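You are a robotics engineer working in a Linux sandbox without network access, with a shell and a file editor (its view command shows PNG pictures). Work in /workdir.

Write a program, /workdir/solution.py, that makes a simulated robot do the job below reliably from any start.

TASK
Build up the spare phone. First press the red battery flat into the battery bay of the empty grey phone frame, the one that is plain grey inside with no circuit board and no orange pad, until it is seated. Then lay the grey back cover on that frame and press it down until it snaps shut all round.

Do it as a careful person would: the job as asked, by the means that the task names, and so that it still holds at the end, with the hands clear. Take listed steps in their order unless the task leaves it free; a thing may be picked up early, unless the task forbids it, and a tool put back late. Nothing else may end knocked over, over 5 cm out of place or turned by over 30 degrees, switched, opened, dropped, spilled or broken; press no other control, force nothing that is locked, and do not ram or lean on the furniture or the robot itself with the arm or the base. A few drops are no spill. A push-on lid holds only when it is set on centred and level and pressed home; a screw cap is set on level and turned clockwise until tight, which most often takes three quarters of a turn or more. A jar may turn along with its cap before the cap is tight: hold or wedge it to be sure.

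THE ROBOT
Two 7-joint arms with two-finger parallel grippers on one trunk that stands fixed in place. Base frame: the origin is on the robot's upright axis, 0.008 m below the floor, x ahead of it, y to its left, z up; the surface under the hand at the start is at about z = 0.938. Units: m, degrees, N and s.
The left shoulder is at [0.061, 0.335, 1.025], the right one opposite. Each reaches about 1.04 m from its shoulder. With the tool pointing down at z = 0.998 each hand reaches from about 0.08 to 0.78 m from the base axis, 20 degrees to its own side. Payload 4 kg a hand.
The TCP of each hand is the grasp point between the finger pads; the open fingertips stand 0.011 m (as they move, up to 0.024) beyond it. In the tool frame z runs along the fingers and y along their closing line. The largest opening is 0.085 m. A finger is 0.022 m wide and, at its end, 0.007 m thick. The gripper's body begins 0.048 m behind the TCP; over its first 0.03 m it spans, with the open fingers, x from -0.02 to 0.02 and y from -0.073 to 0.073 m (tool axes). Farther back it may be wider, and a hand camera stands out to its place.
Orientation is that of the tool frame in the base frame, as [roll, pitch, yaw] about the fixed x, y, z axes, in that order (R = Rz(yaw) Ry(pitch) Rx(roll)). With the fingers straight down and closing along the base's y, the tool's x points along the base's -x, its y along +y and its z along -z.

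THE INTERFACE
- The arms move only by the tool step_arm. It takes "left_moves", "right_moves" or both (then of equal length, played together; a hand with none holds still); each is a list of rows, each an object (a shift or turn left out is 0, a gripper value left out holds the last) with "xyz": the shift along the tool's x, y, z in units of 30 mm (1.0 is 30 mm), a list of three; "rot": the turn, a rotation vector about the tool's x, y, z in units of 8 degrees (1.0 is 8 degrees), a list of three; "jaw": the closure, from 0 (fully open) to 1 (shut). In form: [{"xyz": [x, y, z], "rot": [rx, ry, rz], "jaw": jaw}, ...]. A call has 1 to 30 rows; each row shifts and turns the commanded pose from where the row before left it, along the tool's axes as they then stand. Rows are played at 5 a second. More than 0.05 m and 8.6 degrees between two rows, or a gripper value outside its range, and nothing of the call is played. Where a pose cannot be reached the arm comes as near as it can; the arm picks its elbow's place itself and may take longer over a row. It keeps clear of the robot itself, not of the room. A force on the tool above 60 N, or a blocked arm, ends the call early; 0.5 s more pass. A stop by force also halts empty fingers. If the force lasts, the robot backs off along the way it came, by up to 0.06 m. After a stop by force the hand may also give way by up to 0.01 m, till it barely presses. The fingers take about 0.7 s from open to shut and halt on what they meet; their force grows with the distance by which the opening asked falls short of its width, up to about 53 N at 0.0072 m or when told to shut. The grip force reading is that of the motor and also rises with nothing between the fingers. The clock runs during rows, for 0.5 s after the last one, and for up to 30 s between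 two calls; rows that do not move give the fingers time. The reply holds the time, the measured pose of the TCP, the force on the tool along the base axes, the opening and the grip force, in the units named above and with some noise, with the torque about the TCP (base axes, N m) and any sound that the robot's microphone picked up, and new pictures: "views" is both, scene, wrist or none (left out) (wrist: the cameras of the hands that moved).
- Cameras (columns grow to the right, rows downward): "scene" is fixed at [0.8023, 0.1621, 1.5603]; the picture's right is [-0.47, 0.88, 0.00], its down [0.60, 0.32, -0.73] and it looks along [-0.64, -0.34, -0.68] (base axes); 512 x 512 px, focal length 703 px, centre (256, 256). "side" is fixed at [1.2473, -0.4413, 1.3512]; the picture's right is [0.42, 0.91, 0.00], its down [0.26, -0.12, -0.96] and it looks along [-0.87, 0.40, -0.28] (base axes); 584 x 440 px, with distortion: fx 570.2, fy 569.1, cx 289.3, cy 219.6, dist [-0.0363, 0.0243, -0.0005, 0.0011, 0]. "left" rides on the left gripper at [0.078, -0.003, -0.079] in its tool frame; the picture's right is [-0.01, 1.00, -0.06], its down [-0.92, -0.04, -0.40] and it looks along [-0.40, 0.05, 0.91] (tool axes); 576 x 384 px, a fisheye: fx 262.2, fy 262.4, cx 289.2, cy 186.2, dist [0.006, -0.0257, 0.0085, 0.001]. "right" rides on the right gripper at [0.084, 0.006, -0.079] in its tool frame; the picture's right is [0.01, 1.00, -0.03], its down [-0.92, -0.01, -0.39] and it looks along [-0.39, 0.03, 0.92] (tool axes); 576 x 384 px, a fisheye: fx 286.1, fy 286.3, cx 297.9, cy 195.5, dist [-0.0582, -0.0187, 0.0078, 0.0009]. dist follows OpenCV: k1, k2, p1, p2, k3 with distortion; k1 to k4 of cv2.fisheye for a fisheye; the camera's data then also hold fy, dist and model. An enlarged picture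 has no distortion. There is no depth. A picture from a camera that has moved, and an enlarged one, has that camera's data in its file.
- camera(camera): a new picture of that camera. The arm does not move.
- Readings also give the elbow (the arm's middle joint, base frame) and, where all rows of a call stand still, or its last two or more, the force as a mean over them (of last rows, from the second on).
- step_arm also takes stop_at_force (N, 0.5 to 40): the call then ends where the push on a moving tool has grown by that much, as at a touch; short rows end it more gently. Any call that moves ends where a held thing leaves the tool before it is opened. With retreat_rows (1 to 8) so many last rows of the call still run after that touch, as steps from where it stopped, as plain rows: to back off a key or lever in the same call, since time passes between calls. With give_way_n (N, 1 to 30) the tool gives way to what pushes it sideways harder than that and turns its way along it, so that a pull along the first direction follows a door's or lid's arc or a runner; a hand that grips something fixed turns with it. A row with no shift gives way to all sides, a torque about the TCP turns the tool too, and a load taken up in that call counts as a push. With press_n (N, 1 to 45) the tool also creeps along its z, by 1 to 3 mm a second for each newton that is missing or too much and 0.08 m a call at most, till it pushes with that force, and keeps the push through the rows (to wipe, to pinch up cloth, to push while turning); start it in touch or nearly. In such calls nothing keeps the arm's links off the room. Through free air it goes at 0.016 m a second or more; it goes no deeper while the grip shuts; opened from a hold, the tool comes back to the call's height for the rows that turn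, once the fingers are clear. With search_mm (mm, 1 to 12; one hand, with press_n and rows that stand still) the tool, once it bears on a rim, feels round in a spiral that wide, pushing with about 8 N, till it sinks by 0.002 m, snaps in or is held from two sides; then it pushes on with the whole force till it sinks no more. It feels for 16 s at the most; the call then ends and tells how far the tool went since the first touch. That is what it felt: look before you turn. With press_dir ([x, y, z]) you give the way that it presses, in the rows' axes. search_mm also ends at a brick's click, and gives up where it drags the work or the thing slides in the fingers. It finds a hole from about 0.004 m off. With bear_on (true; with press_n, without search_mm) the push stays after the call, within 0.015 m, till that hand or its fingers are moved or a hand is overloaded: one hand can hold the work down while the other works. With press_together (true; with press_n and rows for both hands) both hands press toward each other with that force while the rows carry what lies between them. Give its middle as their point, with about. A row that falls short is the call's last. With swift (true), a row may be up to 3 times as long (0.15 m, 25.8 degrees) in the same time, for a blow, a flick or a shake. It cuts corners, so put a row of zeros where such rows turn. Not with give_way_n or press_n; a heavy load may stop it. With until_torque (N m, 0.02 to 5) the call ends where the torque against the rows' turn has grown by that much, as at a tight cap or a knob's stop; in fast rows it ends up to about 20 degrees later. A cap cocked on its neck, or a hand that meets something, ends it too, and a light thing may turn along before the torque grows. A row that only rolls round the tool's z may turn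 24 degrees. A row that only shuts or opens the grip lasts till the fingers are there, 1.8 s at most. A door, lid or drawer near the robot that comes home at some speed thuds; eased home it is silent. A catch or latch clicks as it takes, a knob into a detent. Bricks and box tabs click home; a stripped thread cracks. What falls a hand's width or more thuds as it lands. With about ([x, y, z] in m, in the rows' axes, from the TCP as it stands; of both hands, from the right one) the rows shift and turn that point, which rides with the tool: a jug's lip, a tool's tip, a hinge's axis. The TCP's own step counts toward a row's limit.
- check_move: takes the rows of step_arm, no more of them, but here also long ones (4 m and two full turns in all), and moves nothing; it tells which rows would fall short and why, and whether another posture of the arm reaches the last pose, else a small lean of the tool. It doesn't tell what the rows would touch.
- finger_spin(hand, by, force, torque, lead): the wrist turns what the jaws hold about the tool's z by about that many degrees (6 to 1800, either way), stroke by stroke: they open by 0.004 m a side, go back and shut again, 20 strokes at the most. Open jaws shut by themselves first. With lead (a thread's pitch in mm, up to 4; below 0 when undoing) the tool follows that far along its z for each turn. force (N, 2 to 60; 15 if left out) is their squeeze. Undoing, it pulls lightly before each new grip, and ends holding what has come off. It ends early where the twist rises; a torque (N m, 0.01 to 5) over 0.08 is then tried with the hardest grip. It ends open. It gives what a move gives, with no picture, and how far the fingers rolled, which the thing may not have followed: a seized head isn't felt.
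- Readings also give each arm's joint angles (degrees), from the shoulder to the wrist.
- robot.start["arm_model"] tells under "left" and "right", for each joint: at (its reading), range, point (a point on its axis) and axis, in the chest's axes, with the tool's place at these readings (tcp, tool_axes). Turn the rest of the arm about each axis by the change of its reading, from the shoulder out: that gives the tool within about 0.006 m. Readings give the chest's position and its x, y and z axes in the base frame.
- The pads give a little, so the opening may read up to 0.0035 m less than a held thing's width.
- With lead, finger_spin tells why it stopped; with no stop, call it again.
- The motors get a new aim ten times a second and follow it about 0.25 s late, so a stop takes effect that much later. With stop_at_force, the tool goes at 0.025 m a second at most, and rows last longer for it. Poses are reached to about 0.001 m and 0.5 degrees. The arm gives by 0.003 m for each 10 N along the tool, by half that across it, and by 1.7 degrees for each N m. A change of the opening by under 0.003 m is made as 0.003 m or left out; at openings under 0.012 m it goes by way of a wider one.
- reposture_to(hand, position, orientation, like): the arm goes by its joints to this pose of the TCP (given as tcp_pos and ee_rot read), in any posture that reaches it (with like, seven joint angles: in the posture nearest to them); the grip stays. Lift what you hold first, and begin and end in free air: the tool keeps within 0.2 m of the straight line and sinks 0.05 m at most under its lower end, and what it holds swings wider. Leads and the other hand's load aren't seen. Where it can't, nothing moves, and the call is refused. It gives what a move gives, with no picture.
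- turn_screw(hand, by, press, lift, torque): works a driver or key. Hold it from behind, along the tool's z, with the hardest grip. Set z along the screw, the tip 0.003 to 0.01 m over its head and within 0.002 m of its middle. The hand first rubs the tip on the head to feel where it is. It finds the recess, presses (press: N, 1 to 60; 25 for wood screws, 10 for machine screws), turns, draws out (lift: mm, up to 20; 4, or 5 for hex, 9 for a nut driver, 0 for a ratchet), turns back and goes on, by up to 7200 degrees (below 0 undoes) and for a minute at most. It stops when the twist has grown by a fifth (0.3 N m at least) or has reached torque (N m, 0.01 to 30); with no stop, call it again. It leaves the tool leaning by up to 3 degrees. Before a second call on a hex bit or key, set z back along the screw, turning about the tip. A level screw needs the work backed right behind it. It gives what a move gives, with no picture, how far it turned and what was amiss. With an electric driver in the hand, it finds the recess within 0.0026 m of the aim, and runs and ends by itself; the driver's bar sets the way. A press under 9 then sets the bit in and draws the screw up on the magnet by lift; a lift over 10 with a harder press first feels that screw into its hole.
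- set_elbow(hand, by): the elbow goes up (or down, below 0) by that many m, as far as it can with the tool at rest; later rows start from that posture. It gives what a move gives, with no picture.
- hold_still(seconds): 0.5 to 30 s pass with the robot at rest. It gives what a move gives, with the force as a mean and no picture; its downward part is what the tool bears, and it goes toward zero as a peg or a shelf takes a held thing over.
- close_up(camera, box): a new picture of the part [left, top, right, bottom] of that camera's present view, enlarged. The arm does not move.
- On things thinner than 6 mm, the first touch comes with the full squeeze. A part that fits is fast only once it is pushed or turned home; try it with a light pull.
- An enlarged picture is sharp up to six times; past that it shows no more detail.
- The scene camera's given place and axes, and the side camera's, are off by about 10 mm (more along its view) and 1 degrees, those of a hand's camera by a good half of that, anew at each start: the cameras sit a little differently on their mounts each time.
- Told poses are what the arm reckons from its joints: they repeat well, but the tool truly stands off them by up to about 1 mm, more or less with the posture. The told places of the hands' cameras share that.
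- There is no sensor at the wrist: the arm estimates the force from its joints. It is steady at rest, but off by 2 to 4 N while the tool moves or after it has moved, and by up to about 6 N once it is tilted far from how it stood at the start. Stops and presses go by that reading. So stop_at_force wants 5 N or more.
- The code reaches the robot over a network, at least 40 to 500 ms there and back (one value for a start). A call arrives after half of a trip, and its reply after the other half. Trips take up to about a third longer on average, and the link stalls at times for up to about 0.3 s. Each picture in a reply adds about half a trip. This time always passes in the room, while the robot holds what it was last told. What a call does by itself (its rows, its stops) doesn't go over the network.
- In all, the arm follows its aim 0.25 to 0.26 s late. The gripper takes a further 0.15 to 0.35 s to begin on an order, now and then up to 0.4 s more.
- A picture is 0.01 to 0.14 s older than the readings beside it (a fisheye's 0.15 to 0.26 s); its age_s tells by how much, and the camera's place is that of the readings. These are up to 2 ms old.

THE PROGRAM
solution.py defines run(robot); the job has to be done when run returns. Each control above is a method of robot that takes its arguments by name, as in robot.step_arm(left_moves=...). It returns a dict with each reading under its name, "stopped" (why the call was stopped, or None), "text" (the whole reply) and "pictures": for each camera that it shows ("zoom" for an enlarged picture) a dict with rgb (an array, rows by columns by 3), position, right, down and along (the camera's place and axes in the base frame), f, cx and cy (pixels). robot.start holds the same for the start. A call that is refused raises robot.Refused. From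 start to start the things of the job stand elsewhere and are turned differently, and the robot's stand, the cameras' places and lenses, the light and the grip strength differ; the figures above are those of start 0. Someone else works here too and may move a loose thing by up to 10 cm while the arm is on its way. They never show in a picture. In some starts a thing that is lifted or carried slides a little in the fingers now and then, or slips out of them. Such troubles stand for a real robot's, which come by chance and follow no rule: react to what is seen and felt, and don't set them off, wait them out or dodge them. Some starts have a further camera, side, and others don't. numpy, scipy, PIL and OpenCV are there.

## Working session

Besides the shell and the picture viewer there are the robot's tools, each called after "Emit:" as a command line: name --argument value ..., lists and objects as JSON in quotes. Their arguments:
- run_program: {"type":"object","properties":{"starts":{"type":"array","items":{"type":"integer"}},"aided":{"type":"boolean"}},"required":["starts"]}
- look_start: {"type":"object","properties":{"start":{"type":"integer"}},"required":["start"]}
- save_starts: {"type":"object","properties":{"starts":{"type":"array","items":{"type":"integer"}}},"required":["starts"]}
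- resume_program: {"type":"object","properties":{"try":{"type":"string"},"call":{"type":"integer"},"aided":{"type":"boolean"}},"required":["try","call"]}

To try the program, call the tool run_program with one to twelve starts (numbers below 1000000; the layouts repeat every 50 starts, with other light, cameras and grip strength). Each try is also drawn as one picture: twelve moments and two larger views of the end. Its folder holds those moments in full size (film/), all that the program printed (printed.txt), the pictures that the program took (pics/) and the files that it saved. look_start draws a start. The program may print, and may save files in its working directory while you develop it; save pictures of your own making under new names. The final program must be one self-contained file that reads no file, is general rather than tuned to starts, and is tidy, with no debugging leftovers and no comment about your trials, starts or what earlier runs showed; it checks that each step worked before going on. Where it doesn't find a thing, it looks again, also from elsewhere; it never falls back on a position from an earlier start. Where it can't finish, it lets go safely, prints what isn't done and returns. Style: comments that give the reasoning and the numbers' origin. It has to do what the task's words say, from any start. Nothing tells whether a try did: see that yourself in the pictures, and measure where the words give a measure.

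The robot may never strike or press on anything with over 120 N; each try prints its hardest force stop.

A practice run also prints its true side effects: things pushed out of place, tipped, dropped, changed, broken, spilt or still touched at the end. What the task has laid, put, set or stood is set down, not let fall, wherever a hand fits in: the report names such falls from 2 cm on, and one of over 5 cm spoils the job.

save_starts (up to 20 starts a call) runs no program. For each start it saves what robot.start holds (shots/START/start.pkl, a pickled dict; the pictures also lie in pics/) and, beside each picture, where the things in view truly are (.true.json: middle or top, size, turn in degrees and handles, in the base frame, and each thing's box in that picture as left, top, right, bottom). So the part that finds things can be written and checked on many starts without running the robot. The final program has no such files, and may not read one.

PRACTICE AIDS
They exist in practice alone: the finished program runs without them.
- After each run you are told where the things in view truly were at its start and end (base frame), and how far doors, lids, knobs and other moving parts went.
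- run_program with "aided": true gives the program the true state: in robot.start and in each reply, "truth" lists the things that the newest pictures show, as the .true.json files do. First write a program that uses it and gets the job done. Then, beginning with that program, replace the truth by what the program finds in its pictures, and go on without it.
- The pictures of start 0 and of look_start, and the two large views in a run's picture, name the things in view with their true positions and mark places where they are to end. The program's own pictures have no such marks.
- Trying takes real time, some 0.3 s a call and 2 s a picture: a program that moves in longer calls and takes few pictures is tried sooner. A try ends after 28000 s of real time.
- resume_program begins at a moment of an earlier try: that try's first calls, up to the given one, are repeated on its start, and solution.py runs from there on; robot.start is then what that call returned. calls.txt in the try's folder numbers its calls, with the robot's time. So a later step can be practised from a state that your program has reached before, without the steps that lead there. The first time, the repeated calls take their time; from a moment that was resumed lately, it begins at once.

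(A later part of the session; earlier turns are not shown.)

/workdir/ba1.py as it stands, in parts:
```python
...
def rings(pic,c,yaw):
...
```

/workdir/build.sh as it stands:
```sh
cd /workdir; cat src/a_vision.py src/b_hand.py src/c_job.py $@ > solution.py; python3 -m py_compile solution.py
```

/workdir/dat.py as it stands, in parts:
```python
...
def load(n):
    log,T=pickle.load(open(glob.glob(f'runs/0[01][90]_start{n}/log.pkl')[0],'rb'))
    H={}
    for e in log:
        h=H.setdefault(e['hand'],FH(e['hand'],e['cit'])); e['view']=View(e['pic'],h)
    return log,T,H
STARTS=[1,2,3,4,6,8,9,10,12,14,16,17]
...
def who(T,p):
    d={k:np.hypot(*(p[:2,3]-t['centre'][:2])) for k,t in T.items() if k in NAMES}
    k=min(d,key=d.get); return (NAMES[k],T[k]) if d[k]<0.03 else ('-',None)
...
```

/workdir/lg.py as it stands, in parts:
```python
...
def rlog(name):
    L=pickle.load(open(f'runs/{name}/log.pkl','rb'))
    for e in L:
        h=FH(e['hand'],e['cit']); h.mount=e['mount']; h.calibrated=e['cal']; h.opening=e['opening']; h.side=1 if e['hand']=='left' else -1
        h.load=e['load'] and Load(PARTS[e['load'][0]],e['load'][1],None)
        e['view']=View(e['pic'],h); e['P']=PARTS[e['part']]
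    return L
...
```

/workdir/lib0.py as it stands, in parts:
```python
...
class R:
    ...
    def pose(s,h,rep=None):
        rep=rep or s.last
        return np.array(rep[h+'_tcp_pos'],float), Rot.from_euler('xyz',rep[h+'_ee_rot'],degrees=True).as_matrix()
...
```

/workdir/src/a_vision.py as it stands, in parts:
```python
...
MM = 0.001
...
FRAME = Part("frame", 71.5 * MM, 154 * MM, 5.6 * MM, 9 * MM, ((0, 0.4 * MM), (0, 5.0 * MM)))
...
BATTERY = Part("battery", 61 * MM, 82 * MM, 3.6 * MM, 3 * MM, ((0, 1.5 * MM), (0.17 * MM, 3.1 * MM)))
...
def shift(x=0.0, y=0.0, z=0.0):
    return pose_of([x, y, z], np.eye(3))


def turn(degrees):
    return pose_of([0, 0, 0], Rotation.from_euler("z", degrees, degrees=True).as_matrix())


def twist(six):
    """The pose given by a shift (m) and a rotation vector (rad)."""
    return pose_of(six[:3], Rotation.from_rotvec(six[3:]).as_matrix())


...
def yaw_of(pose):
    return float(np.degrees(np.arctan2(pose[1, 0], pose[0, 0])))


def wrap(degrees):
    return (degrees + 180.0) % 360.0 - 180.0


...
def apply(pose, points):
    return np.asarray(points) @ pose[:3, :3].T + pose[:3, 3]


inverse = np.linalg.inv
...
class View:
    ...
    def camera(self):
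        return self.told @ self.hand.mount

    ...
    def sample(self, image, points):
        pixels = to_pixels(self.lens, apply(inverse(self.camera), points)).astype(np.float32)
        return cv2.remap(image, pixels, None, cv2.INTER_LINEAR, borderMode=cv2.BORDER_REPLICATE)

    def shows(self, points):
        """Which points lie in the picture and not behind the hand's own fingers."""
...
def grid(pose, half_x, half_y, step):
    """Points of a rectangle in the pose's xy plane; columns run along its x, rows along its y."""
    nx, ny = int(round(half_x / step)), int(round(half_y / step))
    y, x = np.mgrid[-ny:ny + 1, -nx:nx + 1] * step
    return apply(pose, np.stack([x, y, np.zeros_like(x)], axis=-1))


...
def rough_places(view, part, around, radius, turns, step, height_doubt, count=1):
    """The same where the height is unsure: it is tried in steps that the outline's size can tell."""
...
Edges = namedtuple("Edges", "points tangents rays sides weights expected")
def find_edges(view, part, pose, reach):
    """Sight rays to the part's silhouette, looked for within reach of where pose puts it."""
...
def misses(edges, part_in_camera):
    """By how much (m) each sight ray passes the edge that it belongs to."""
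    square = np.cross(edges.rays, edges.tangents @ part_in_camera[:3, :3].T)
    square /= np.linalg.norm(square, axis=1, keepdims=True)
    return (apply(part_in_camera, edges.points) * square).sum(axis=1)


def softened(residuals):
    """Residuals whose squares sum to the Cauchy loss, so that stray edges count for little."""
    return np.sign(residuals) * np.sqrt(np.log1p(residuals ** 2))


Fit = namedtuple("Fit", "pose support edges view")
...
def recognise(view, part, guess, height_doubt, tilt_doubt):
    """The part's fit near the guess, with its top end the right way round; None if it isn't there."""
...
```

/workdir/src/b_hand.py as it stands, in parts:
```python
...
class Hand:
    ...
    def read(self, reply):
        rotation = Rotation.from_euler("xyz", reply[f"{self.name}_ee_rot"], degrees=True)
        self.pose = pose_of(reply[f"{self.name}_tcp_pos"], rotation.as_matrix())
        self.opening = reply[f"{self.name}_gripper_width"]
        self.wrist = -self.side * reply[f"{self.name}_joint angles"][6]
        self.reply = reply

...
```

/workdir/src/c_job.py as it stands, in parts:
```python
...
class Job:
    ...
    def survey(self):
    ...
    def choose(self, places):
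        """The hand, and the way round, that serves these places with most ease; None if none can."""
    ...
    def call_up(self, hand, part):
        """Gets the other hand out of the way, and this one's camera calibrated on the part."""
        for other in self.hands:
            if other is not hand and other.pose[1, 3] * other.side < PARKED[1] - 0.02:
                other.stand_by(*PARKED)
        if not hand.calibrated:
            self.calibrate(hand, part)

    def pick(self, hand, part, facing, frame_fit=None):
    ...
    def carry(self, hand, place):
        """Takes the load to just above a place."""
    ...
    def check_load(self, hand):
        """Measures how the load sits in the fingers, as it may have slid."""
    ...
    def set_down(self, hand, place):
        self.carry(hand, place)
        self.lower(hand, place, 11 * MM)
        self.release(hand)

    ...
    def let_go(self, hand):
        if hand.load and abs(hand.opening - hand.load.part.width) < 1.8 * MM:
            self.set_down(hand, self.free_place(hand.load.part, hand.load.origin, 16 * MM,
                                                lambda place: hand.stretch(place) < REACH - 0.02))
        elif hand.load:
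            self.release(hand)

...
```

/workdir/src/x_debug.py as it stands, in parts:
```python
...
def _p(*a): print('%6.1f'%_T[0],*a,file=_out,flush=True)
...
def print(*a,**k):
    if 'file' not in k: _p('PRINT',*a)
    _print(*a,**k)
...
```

View /tmp/m.png

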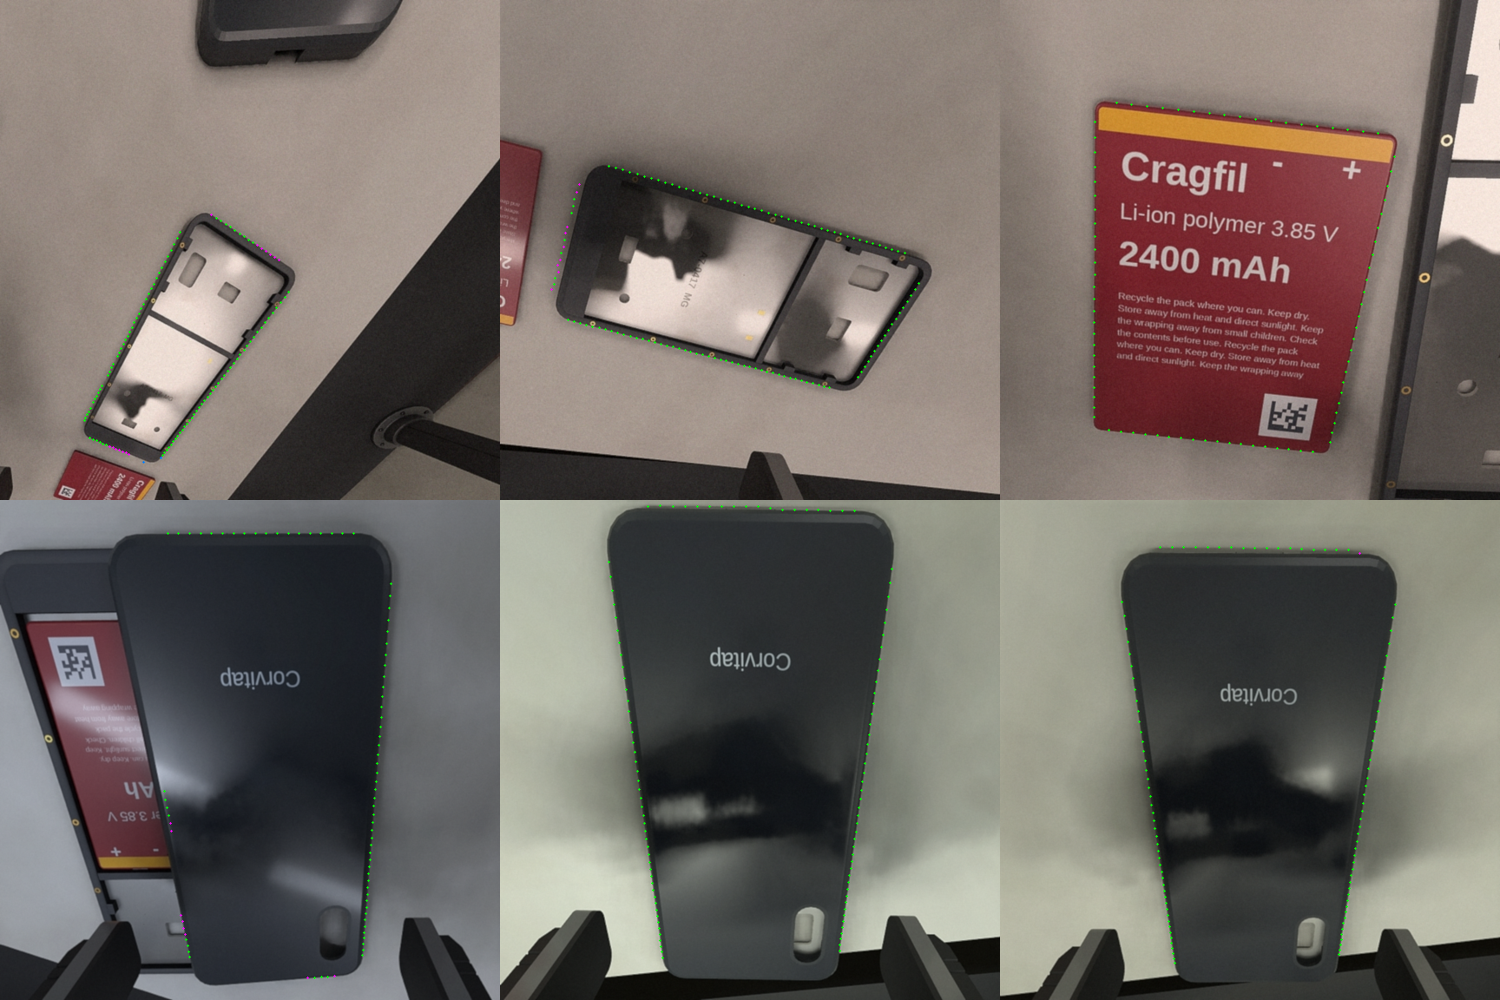

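```bash
cd /workdir; cat > src/e_slip.py <<'E'


def run(robot):
    global SQUEEZE
    job = Job(robot); job.survey()
    hand, facing = job.choose([job.places[BATTERY]])
    job.call_up(hand, BATTERY)
    home = job.places[BATTERY]
    for k in range(8):
        SQUEEZE = (3.3 if k % 2 else 7.5) * MM
        try:
            job.pick(hand, BATTERY, facing)
            _p('PICKED', k, hand.opening, hand.reply[hand.name + '_gripper_force'])
            for leg in range(6):
                job.carry(hand, shift(0, 0.10 * (1 - leg % 2)) @ home)
                job.check_load(hand)
            job.set_down(hand, home)
            print(k, 'kept')
        except Trouble as t:
            print(k, 'lost', str(t)[:80])
            job.let_go(hand)
E
sh build.sh src/e_slip.py src/x_debug.py
```

```text
(no output)
```

Emit:
run_program --starts '[2,4]' --aided true

```text
start 2: the program ran to its end; ended at 254 s after 150 calls; force stops 0; side effects: none; picture: runs/013_start2/film.png
truly, at the start (base frame, m): spare phone frame middle [0.488, -0.079, 0.93], turned 113.0 degrees; red phone battery middle [0.532, 0.081, 0.929], turned 85.0 degrees; grey back cover middle [0.527, -0.242, 0.931], turned -165.0 degrees; scrap shield can middle [0.681, 0.0, 0.936], turned -151.0 degrees; scrap shield can middle [0.691, 0.017, 0.936], turned 89.0 degrees; steel scrap dish middle [0.691, 0.006, 0.937], turned 89.0 degrees; scrap shield can middle [0.7, 0.0, 0.936], turned -31.0 degrees; corroded green board middle [0.709, 0.198, 0.929], turned 162.0 degrees; battery bracket middle [0.683, -0.187, 0.934], turned to 0.0 degrees (shut 0.0, open 95.0); cleaner start button middle [0.794, 0.151, 1.001], slid to -0.0 (shut 0.0, open 0.003); black phone under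 repair middle [0.705, -0.18, 0.931], turned 168.0 degrees; green phone battery middle [0.709, -0.161, 0.931], turned 168.0 degrees; phone power key middle [0.648, -0.408, 0.931], slid to -0.0 (shut 0.0, open 0.001); hot plate dial middle [0.793, -0.022, 0.985], turned to 0.0 degrees (shut 0.0, open 90.0); black back cover middle [0.689, -0.396, 0.931], turned 168.0 degrees; customer phone middle [0.689, -0.396, 0.93], turned 168.0 degrees
truly, at the end (base frame, m): spare phone frame middle [0.488, -0.079, 0.93], turned 113.0 degrees; red phone battery middle [0.532, 0.141, 0.929], turned 86.0 degrees; corroded green board middle [0.709, 0.198, 0.929], turned 162.0 degrees; scrap shield can middle [0.691, 0.017, 0.936], turned 89.0 degrees; scrap shield can middle [0.681, 0.0, 0.936], turned -151.0 degrees; steel scrap dish middle [0.691, 0.006, 0.937], turned 89.0 degrees; scrap shield can middle [0.7, 0.0, 0.936], turned -31.0 degrees; cleaner start button middle [0.794, 0.151, 1.001], slid to -0.0 (shut 0.0, open 0.003); hot plate dial middle [0.793, -0.022, 0.985], turned to 0.0 degrees (shut 0.0, open 90.0); alcohol dispenser dish middle [0.695, -0.567, 1.013], slid to -0.0 (shut 0.0, open 0.005); ultrasonic cleaner middle [0.885, 0.184, 0.974], turned -94.0 degrees; alcohol dispenser middle [0.695, -0.567, 0.967], turned 107.0 degrees; grey back cover middle [0.527, -0.242, 0.931], turned -165.0 degrees; black back cover middle [0.689, -0.396, 0.931], turned 168.0 degrees; customer phone middle [0.689, -0.396, 0.93], turned 168.0 degrees; green phone battery middle [0.709, -0.161, 0.931], turned 168.0 degrees
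truly, parts that move: battery bracket turns from 0 (shut) to 95 (open) degrees: 0 at the start, 0 to 0 on the way, 0 at the end; cleaner start button slides from 0 (shut) to 3 (open) mm: -0 at the start, -0 to -0 on the way, -0 at the end; phone power key slides from 0 (shut) to 1 (open) mm: -0 at the start, -0 to -0 on the way, -0 at the end; hot plate dial turns from 0 (shut) to 90 (open) degrees: 0 at the start, 0 to 0 on the way, 0 at the end; bracket screw turns from 0 (shut) to 720 (open) degrees: 0 at the start, 0 to 0 on the way, 0 at the end; cleaner lid turns from 0 (shut) to 100 (open) degrees: -0 at the start, -0 to -0 on the way, -0 at the end; alcohol dispenser dish slides from 0 (shut) to 5 (open) mm: -0 at the start, -0 to -0 on the way, -0 at the end; curing lamp button slides from 0 (shut) to 3 (open) mm: -0 at the start, -0 to -0 on the way, -0 at the end
0 lost the left hand did not get there (stopped in row 3 (left hand): the held thing le
1 lost the left hand met nothing on its way down (stopped in row 4 (left hand): the hel
2 lost the fingers did not close on the battery
3 lost the left hand did not get there (stopped in row 4 (left hand): the held thing le
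4 lost the left hand did not get there (stopped in row 6 (left hand): the held thing le
5 lost the left hand did not get there (stopped in row 7 (left hand): the held thing le
6 lost the left hand did not get there (stopped in row 7 (left hand): the held thing le
7 lost the left hand did not get there (stopped in row 6 (left hand): the held thing le

start 4: the program ran to its end; ended at 284 s after 161 calls; force stops 0; side effects: none; picture: runs/013_start4/film.png
truly, at the start (base frame, m): spare phone frame middle [0.404, -0.061, 0.924], turned 167.0 degrees; red phone battery middle [0.483, 0.094, 0.923], turned 80.0 degrees; grey back cover middle [0.488, -0.242, 0.925], turned -166.0 degrees; scrap shield can middle [0.634, 0.099, 0.929], turned -127.0 degrees; scrap shield can middle [0.636, 0.118, 0.929], turned 113.0 degrees; steel scrap dish middle [0.64, 0.108, 0.931], turned 113.0 degrees; scrap shield can middle [0.651, 0.106, 0.929], turned -7.0 degrees; corroded green board middle [0.668, 0.203, 0.922], turned 172.0 degrees; cleaner start button middle [0.747, 0.168, 0.994], slid to -0.0 (shut 0.0, open 0.003); battery bracket middle [0.654, -0.181, 0.928], turned to 0.0 degrees (shut 0.0, open 95.0); green phone battery middle [0.652, -0.144, 0.925], turned -144.0 degrees; black phone under repair middle [0.664, -0.161, 0.925], turned -144.0 degrees
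truly, at the end (base frame, m): spare phone frame middle [0.404, -0.061, 0.924], turned 167.0 degrees; red phone battery middle [0.483, 0.177, 0.923], turned 80.0 degrees; scrap shield can middle [0.636, 0.118, 0.929], turned 113.0 degrees; scrap shield can middle [0.634, 0.099, 0.929], turned -127.0 degrees; steel scrap dish middle [0.64, 0.108, 0.931], turned 113.0 degrees; scrap shield can middle [0.651, 0.106, 0.929], turned -7.0 degrees; corroded green board middle [0.668, 0.203, 0.922], turned 172.0 degrees; alcohol dispenser dish middle [0.612, -0.539, 1.007], slid to -0.0 (shut 0.0, open 0.005); alcohol dispenser middle [0.612, -0.539, 0.96], turned 113.0 degrees; green phone battery middle [0.652, -0.144, 0.925], turned -144.0 degrees; black phone under repair middle [0.664, -0.161, 0.925], turned -144.0 degrees; black back cover middle [0.656, -0.391, 0.925], turned -172.0 degrees; customer phone middle [0.656, -0.391, 0.924], turned -172.0 degrees; grey back cover middle [0.488, -0.242, 0.925], turned -166.0 degrees; battery bracket middle [0.654, -0.181, 0.928], turned to 0.0 degrees (shut 0.0, open 95.0); screen hot plate middle [0.856, 0.029, 0.954], turned -92.0 degrees
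truly, parts that move: cleaner start button slides from 0 (shut) to 3 (open) mm: -0 at the start, -0 to -0 on the way, -0 at the end; battery bracket turns from 0 (shut) to 95 (open) degrees: 0 at the start, 0 to 0 on the way, 0 at the end; hot plate dial turns from 0 (shut) to 90 (open) degrees: 0 at the start, 0 to 0 on the way, 0 at the end; alcohol dispenser dish slides from 0 (shut) to 5 (open) mm: -0 at the start, -0 to -0 on the way, -0 at the end; cleaner lid turns from 0 (shut) to 100 (open) degrees: -0 at the start, -0 to -0 on the way, -0 at the end
0 lost the left hand did not get there (stopped in row 7 (left hand): the held thing le
1 lost the left hand did not get there (stopped in row 7 (left hand): the held thing le
2 lost the left hand did not get there (stopped in row 7 (left hand): the held thing le
3 kept
4 lost the left hand did not get there (stopped in row 6 (left hand): the held thing le
5 lost the left hand did not get there (stopped in row 7 (left hand): the held thing le
6 lost the left hand did not get there (stopped in row 7 (left hand): the held thing le
7 lost the left hand did not get there (stopped in row 4 (left hand): the held thing le
```

```bash
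cd /workdir; for n in 2 4; do grep 'PICKED\|PRINT\|check_load\|left the' runs/013_start$n/dbg.txt | awk '!/check_load/ || /[ -][1-9]\./' | cut -c1-150; done
```

```text
  66.8 PICKED 0 0.0607 56.4
  68.0    #41 step_arm  [0.5315, 0.1223, 0.9605] [-0.7, -0.8, -1.5] 0.0532 [37.9, 32.7, 24.2, 79.9, -13.8, 70.3, -7.0] ['stopped in row 3 (left hand):
  68.0 PRINT 0 lost the left hand did not get there (stopped in row 3 (left hand): the held thing le
  86.4 PICKED 1 0.0607 18.0
 109.8    #68 step_arm  [0.5305, 0.0801, 0.9539] [0.4, -0.6, -1.5] 0.058 [40.5, 34.3, 21.6, 77.8, -12.6, 69.1, -12.7] ['stopped in row 4 (left hand): 
 109.8 PRINT 1 lost the left hand met nothing on its way down (stopped in row 4 (left hand): the hel
 126.8 PRINT 2 lost the fingers did not close on the battery
 142.5    #86 step_arm  [0.526, 0.0883, 0.9609] [0.6, -1.5, 0.0] 0.0573 [38.9, 33.7, 20.2, 77.3, -11.7, 71.2, -13.5] ['stopped in row 4 (left hand): t
 142.5 PRINT 3 lost the left hand did not get there (stopped in row 4 (left hand): the held thing le
 161.2 PICKED 4 0.0607 52.9
 168.2    #101 step_arm  [0.5313, 0.1646, 0.9615] [0.7, 0.5, -1.0] 0.0535 [31.6, 29.9, 19.9, 83.7, -10.7, 67.8, -5.1] ['stopped in row 6 (left hand): 
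 168.2 PRINT 4 lost the left hand did not get there (stopped in row 6 (left hand): the held thing le
 187.7 PICKED 5 0.0607 24.2
 203.0    #122 step_arm  [0.5315, 0.0812, 0.9611] [1.4, 0.1, -1.3] 0.0573 [37.4, 34.0, 16.6, 76.1, -9.5, 70.7, -15.1] ['stopped in row 7 (left hand): 
 203.0 PRINT 5 lost the left hand did not get there (stopped in row 7 (left hand): the held thing le
 221.9 PICKED 6 0.0607 52.8
 224.0    #133 step_arm  [0.5327, 0.1801, 0.961] [-0.9, 1.0, -0.8] 0.0535 [27.6, 29.3, 16.2, 84.2, -8.6, 67.5, -5.0] ['stopped in row 7 (left hand): t
 224.0 PRINT 6 lost the left hand did not get there (stopped in row 7 (left hand): the held thing le
 242.6 PICKED 7 0.0612 24.3
 249.4    #148 step_arm  [0.5315, 0.1685, 0.9614] [1.9, -0.3, -2.0] 0.0573 [27.5, 29.5, 14.0, 83.6, -7.6, 67.5, -6.7] ['stopped in row 6 (left hand): 
 249.4 PRINT 7 lost the left hand did not get there (stopped in row 6 (left hand): the held thing le
  56.8 PICKED 0 0.0608 36.9
  59.2 check_load change [-0.04 -0.47 -1.57] [ 0.42 -0.05 -0.  ]
  61.8    #32 step_arm  [0.4829, 0.095, 0.9543] [1.0, 0.6, 0.5] 0.0532 [47.4, 29.3, 28.6, 87.9, -14.7, 66.2, -6.2] ['stopped in row 7 (left hand): the
  61.8 PRINT 0 lost the left hand did not get there (stopped in row 7 (left hand): the held thing le
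  80.6 PICKED 1 0.0612 17.3
  85.7    #45 step_arm  [0.4819, 0.0946, 0.954] [-0.6, 0.2, 0.3] 0.0572 [46.5, 29.1, 27.1, 88.0, -14.1, 66.0, -6.6] ['stopped in row 7 (left hand): th
  85.7 PRINT 1 lost the left hand did not get there (stopped in row 7 (left hand): the held thing le
 104.8 PICKED 2 0.0612 39.8
 119.1    #64 step_arm  [0.481, 0.1945, 0.9542] [0.7, 0.2, 1.0] 0.0524 [36.2, 23.7, 26.4, 96.3, -12.0, 62.2, 3.9] ['stopped in row 7 (left hand): the 
 119.1 PRINT 2 lost the left hand did not get there (stopped in row 7 (left hand): the held thing le
 138.3 PICKED 3 0.0608 17.3
 169.2 PRINT 3 kept
 184.0 PICKED 4 0.0612 40.4
 185.8    #102 step_arm  [0.4832, 0.194, 0.9547] [0.1, -0.4, 0.2] 0.0532 [33.1, 23.8, 22.2, 95.3, -10.0, 62.7, 1.7] ['stopped in row 6 (left hand): th
 185.8 PRINT 4 lost the left hand did not get there (stopped in row 6 (left hand): the held thing le
 208.1 PICKED 5 0.0608 17.2
 218.3    #123 step_arm  [0.4822, 0.0952, 0.954] [0.8, -0.1, 0.5] 0.0572 [41.2, 28.3, 18.8, 87.8, -9.7, 65.2, -10.9] ['stopped in row 7 (left hand): t
 218.3 PRINT 5 lost the left hand did not get there (stopped in row 7 (left hand): the held thing le
 239.5 PICKED 6 0.0608 39.5
 250.1    #142 step_arm  [0.4817, 0.0944, 0.9546] [-0.8, 0.7, 0.3] 0.0532 [40.0, 28.1, 17.0, 87.7, -8.9, 65.2, -11.8] ['stopped in row 7 (left hand): 
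 250.1 PRINT 6 lost the left hand did not get there (stopped in row 7 (left hand): the held thing le
 269.4 PICKED 7 0.0608 18.1
 279.6    #159 step_arm  [0.481, 0.1339, 0.9551] [-0.5, 0.5, 2.2] 0.0572 [35.8, 25.7, 16.4, 91.4, -8.0, 63.7, -7.7] ['stopped in row 4 (left hand): th
 279.6 PRINT 7 lost the left hand did not get there (stopped in row 4 (left hand): the held thing le
```

```bash
cd /workdir; cat > fr.py <<'E'
exec(open('lg.py').read().split("if __name__")[0])
def frame_views():
    M=pickle.load(open('mounts.pkl','rb')); out=[]
    for n in STARTS:
        log,T,H=load(n)
        for h in H: H[h].mount=M[n,h]; H[h].calibrated=True
        for e in log:
            if e['tag'] in('side','over'): out.append((f'{n}{e["tag"]}',e['view'],e['guess'],(0.0005,0.15)))
        log,T,H=load(n)
        for e in log:
            if e['tag']=='cand' and who(T,e['guess'])[0]=='FRAME': out.append((f'{n}cand',e['view'],e['guess'],(0.01,2.0)))
    for r in ['011_start0','012_start0','012_start1','012_start2','012_start4']:
        L=rlog(r); seen=set()
        for i,e in enumerate(L):
            key=tuple(np.round(e['view'].camera[:3,3]*100).astype(int))
            if e['part']=='frame' and (e['pose'] is not None or (r[-1]=='4' and i in(7,))) and key not in seen:
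                seen.add(key); out.append((f'{r}#{i}',e['view'],e['guess'],e['doubts']))
    return out
E
cat > t13.py <<'E'
exec(open('fr.py').read())
V=frame_views(); print(len(V))
RINGS=np.array([[x,y,5.6] for x in (-34,34) for y in (-59,-29.5,0,29.5,59)])*MM
rows=[]
for name,v,g,d in V[::5]:
    f=recognise(v,FRAME,g,*d)
    if not f: continue
    ps_=[v.sample(v.rgb,grid(f.pose@shift(*r),4*MM,4*MM,0.125*MM)) for r in RINGS]
    a=np.concatenate(ps_,1); y=(a[...,0]+a[...,1])/2-a[...,2]; y=a[...,1]-a[...,2]
    rows.append(np.concatenate([np.clip(a*220,0,255),np.clip(128+np.dstack([y]*3)*800,0,255)],1).astype(np.uint8))
cv2.imwrite('/tmp/m.png',np.concatenate(rows[:22],0)[...,::-1])
E
python3 t13.py
```

```text
129
```

View /tmp/m.png

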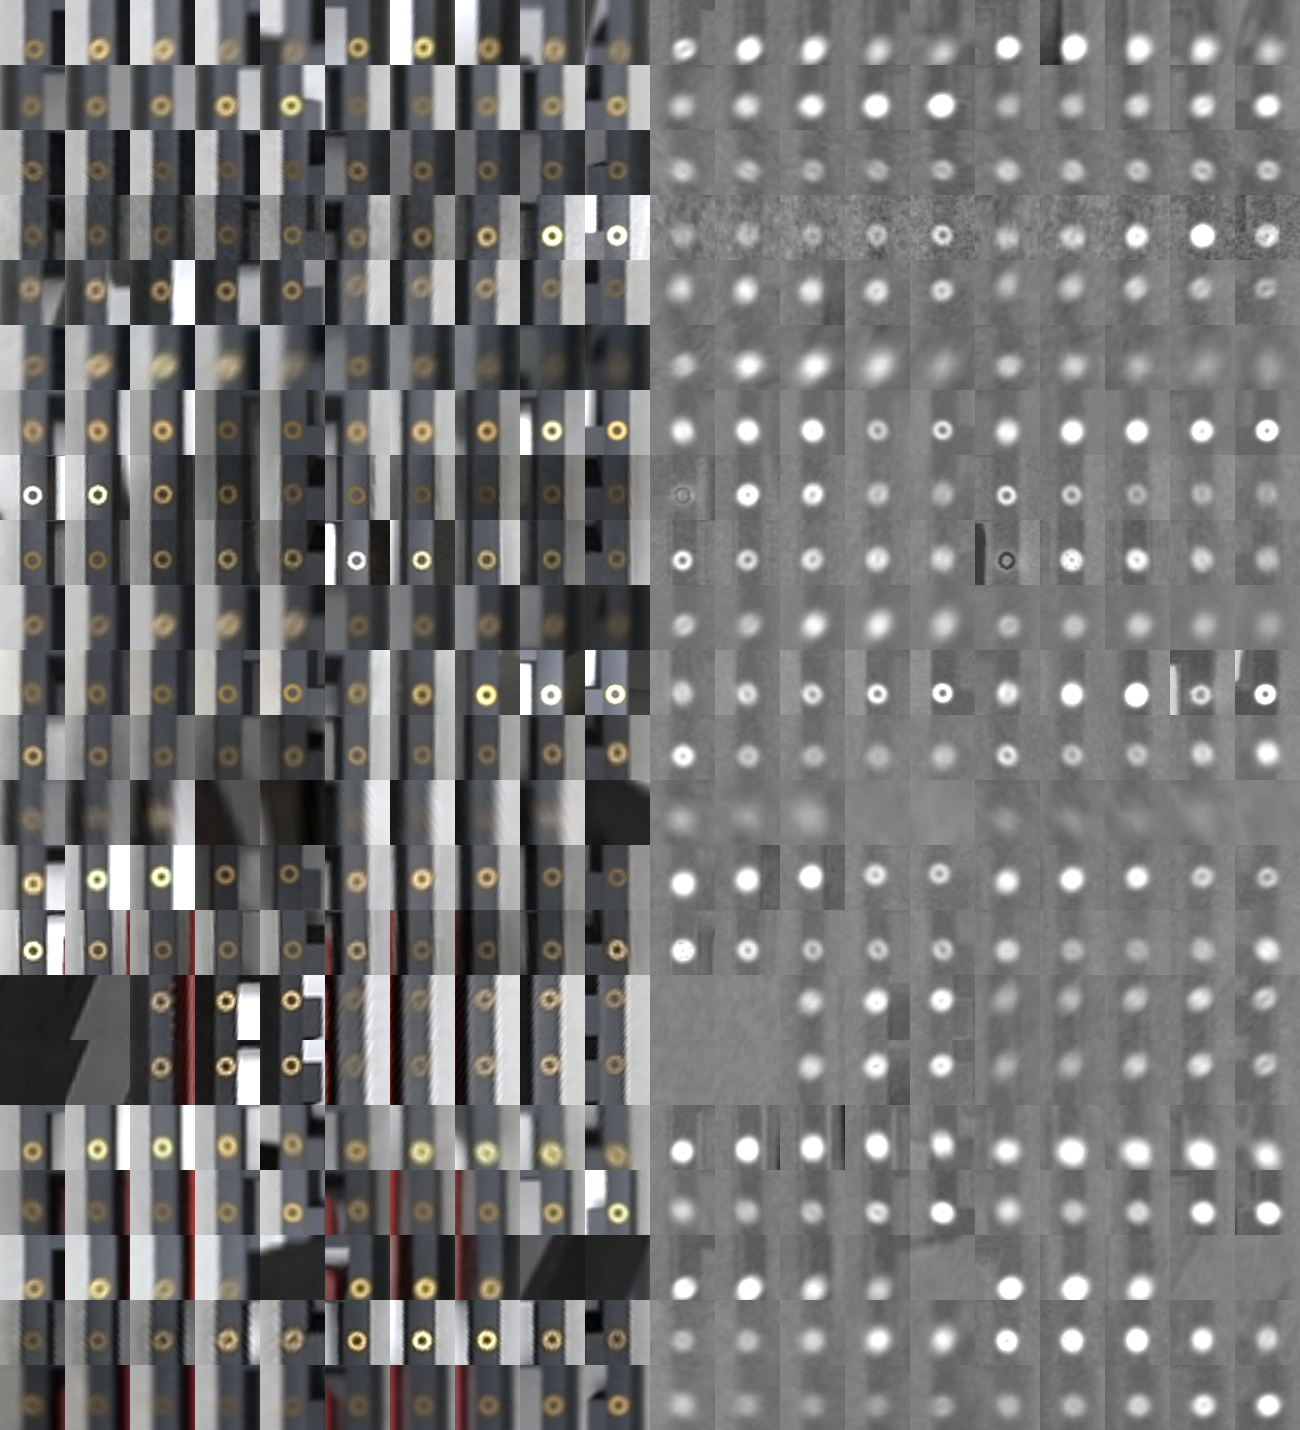

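```bash
cd /workdir; cat > t14.py <<'E'
exec(open('fr.py').read())
V=frame_views()
RINGS=np.array([[x,y,5.6] for x in (-34,34) for y in np.linspace(-58,60,5)])*MM
def find_rings(view, pose, reach):
    step, size = 0.15*MM, 6.0
    yellow = view.rgb[...,1]-view.rgb[...,2]
    shown = RINGS[view.shows(apply(pose,RINGS))]
    points,rays,st=[],[],[]
    for ring in shown:
        around=grid(pose@shift(*ring),reach+3*MM,reach+3*MM,step)
        patch=view.sample(yellow,around)
        xx,yy,xy=(ndimage.gaussian_filter(patch,size,order=o,mode='nearest')[20:-20,20:-20]*size**2 for o in ((0,2),(2,0),(1,1)))
        blob=(xx*yy-xy**2)*(xx<0)
        peak=np.unravel_index(blob.argmax(),blob.shape)
        if blob[peak]>0.003**2 and 0<min(peak) and max(peak)<len(blob)-1:
            w=np.maximum(blob-0.7*blob[peak],0)*(np.linalg.norm(around[20:-20,20:-20]-around[20:-20,20:-20][peak],axis=-1)<1*MM)
            points.append(ring); rays.append(np.tensordot(w,around[20:-20,20:-20],2)/w.sum()); st.append(blob[peak]**.5)
    n=len(points)
    return Edges(np.repeat(np.reshape(points,(-1,3)),2,0),np.tile(np.eye(3)[:2],(n,1)),np.repeat(apply(inverse(view.camera),np.reshape(rays,(-1,3))),2,0),np.array(st),np.ones(2*n),len(shown))
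def fit_rings(view,guess,hd,td):
    doubt = np.array([10 * MM, 10 * MM, hd, *np.radians([td, td, 5])]); change=np.zeros(6)
    for within,scale in ((6*MM,1*MM),(1.5*MM,0.15*MM)):
        edges=find_rings(view,guess@twist(change*doubt),within)
        if len(edges.points)<6: return None
        seen=inverse(view.camera)@guess
        change=least_squares(lambda x:np.concatenate([softened(misses(edges,seen@twist(x*doubt))/scale),x]),change,method='lm').x
    return Fit(guess@twist(change*doubt),misses(edges,seen@twist(change*doubt)).reshape(-1,2),edges,view)
R=[]
for name,v,g,d in V:
    f=recognise(v,FRAME,g,*d)
    rough=rough_places(v, FRAME, g, 18 * MM, np.arange(-9, 10, 1.5), 1.5 * MM,2 * d[0])[0]
    if f and abs(wrap(yaw_of(f.pose)-yaw_of(rough)))>90: rough=rough@turn(180)
    r=fit_rings(v,rough,max(d[0],1*MM),max(d[1],0.3))
    if r is None: print(name,'NONE'); continue
    m=np.linalg.norm(r.support,axis=1)*1e3
    R.append((name,r))
    if (m<0.3).sum()<8: print(name,r.edges.expected,m,r.edges.sides*100)
pickle.dump([(n,r.pose,r.support,r.edges.points,r.edges.rays,r.view.camera,r.edges.sides) for n,r in R],open('/tmp/rings.pkl','wb'))
m=np.concatenate([np.linalg.norm(r.support,axis=1) for n,r in R])*1e3; print(len(R),np.percentile(m,[50,90,97]),np.percentile(np.concatenate([r.edges.sides for n,r in R]),[1,5,20,50])*100)
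# edges relative to ring pose
E=[]
for n,r in R:
    e=find_edges(r.view,FRAME,r.pose,3*MM); mm=misses(e,inverse(r.view.camera)@r.pose)
    eye=(inverse(r.pose)@r.view.camera)[:3,3]
    hit=apply(inverse(r.pose)@r.view.camera,e.rays); out=((hit-e.points)*np.cross(e.tangents,[0,0,1.])).sum(1)
    E.append([*(eye*1e3),*[np.median(out[e.sides==s])*1e3 if (e.sides==s).sum()>5 else np.nan for s in range(4)]])
E=np.array(E)
for s,(ax,sg,half) in enumerate([(0,-1,35.75),(0,1,35.75),(1,-1,77),(1,1,77)]):
    ang=np.degrees(np.arctan2(half-sg*E[:,ax],E[:,2]))
    for lo,hi in((-60,-10),(-10,10),(10,25),(25,40),(40,70)):
        k=(ang>lo)&(ang<=hi)&np.isfinite(E[:,3+s])
        if k.sum()>2: print(s,lo,hi,k.sum(),np.percentile(E[k,3+s],[10,30,50,70,90]))
E
python3 t14.py
```

```text
1side 7 [0.08 0.06 0.01 0.09 0.03 0.04 0.03] [ 4.93  8.14  6.88  3.87  7.7  10.96  6.62]
3over 10 [0.05 1.18 0.05] [0.55 0.32 0.33]Traceback (most recent call last):
  File "/workdir/t14.py", line 31, in <module>
    rough=rough_places(v, FRAME, g, 18 * MM, np.arange(-9, 10, 1.5), 1.5 * MM,2 * d[0])[0]
          ~~~~~~~~~~~~~~~~~~~~~~~~~~~~~~~~~~~~~~~~~~~~~~~~~~~~~~~~~~~~~~~~~~~~~~~~~~~~~^^^
IndexError: list index out of range
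```

```bash
cd /workdir; sed -i 's/    rough=rough_places(v, FRAME, g, 18 \* MM, np.arange(-9, 10, 1.5), 1.5 \* MM,2 \* d\[0\])\[0\]/    rough=rough_places(v, FRAME, g, 18 * MM, np.arange(-9, 10, 1.5), 1.5 * MM,2 * d[0])\n    if not rough: print(name,"no rough",f); continue\n    rough=rough[0]; name+="" if f else "(old none)"/' t14.py; python3 t14.py
```

```text
1side 7 [0.08 0.06 0.01 0.09 0.03 0.04 0.03] [ 4.93  8.14  6.88  3.87  7.7  10.96  6.62]
3over(old none) 10 [0.05 1.18 0.05] [0.55 0.32 0.33]
6over no rough None
8side no rough None
8over no rough None
10side 7 [0.06 0.04 0.07 0.   0.15 0.03 0.04] [1.35 1.57 1.6  3.19 2.34 2.72 3.6 ]
12side 7 [0.04 0.04 0.03 0.01 0.05 0.03 0.03] [2.61 1.95 1.7  2.58 2.29 2.41 1.88]
14side 7 [0.09 0.04 0.12 0.02 0.03 0.1  0.08] [1.53 2.13 3.45 4.33 2.23 2.64 3.15]
16side 7 [0.03 0.04 0.01 0.02 0.04 0.04 0.03] [3.5  3.06 4.81 4.22 2.8  2.95 3.26]
011_start0#10 6 [0.25 0.14 0.05 0.09 0.21 0.16] [2.07 1.28 1.33 0.98 0.79 0.69]
012_start0#10 6 [0.06 0.03 0.06 0.14 0.13 0.46] [1.9  1.09 1.18 1.02 0.96 0.56]
012_start0#20 6 [0.05 0.03 0.03 0.07 0.02 0.04] [1.65 2.19 2.37 2.74 5.77 6.52]
012_start0#23 6 [0.06 0.02 0.03 0.06 0.02 0.01] [5.78 6.   2.62 3.18 4.34 3.53]
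012_start0#30 6 [0.04 0.02 0.01 0.02 0.03 0.02] [6.28 4.69 2.95 4.2  3.81 2.99]
012_start0#43 10 [0.09 0.1  0.01 0.05 0.03 0.05] [1.92 1.88 3.08 1.09 1.4  2.  ]
012_start0#57 6 [0.05 0.02 0.03 0.01 0.03 0.02] [4.95 5.32 2.65 3.51 4.49 3.5 ]
012_start0#74 6 [0.04 0.02 0.02 0.03 0.01 0.05] [5.39 5.58 2.43 3.61 4.44 3.25]
012_start0#106 6 [0.03 0.01 0.03 0.03 0.01 0.03] [6.02 5.76 2.4  3.65 4.38 3.26]
012_start0#147 6 [0.04 0.02 0.02 0.03 0.05 0.04] [6.3  4.56 3.12 4.44 3.91 2.93]
012_start1#11 6 [0.03 0.02 0.03 0.01 0.01 0.03] [ 7.9   8.32  5.04  3.35 11.31  8.51]
012_start1#21 5 [0.01 0.02 0.03 0.01 0.01] [6.89 8.72 5.37 8.97 9.9 ]
012_start2#27 7 [0.04 0.05 0.03 0.01 0.03 0.02 0.04] [3.12 2.81 3.16 3.78 4.4  4.94 7.46]
012_start2#37 7 [0.31 0.03 0.12 0.04 0.05 0.2 ] [4.8  3.28 0.42 1.55 1.1  0.67]
126 [0.04 0.09 0.15] [0.97 1.86 2.74 3.8 ]
0 -60 -10 24 [-0.1  -0.08 -0.03  0.04  1.64]
0 -10 10 22 [0.01 0.08 0.27 1.28 1.8 ]
0 10 25 44 [-0.07 -0.04 -0.02  0.02  0.07]
0 25 40 17 [-0.08 -0.05 -0.02  0.    0.06]
0 40 70 19 [0.14 0.14 0.17 0.2  0.23]
1 -60 -10 34 [-0.2  -0.13 -0.11 -0.06  0.12]
1 -10 10 18 [-0.07 -0.    0.03  0.1   0.14]
1 10 25 43 [-0.03  0.01  0.03  0.05  0.07]
1 25 40 15 [-0.02 -0.01  0.02  0.03  0.05]
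1 40 70 16 [0.14 0.2  0.25 0.27 0.33]
2 -60 -10 7 [-0.22 -0.2  -0.16 -0.15 -0.11]
2 -10 10 43 [0.01 0.03 0.06 0.14 1.21]
2 10 25 25 [0.   0.02 0.05 0.07 0.11]
2 25 40 14 [-0.11 -0.07 -0.03  0.01  0.08]
2 40 70 18 [0.05 0.1  0.17 0.25 0.3 ]
3 -10 10 38 [0.01 0.07 0.62 1.43 1.9 ]
3 10 25 12 [-0.05 -0.02  0.01  0.04  0.08]
3 25 40 18 [-0.06 -0.02 -0.    0.05  0.07]
3 40 70 19 [0.09 0.1  0.16 0.23 0.28]
```

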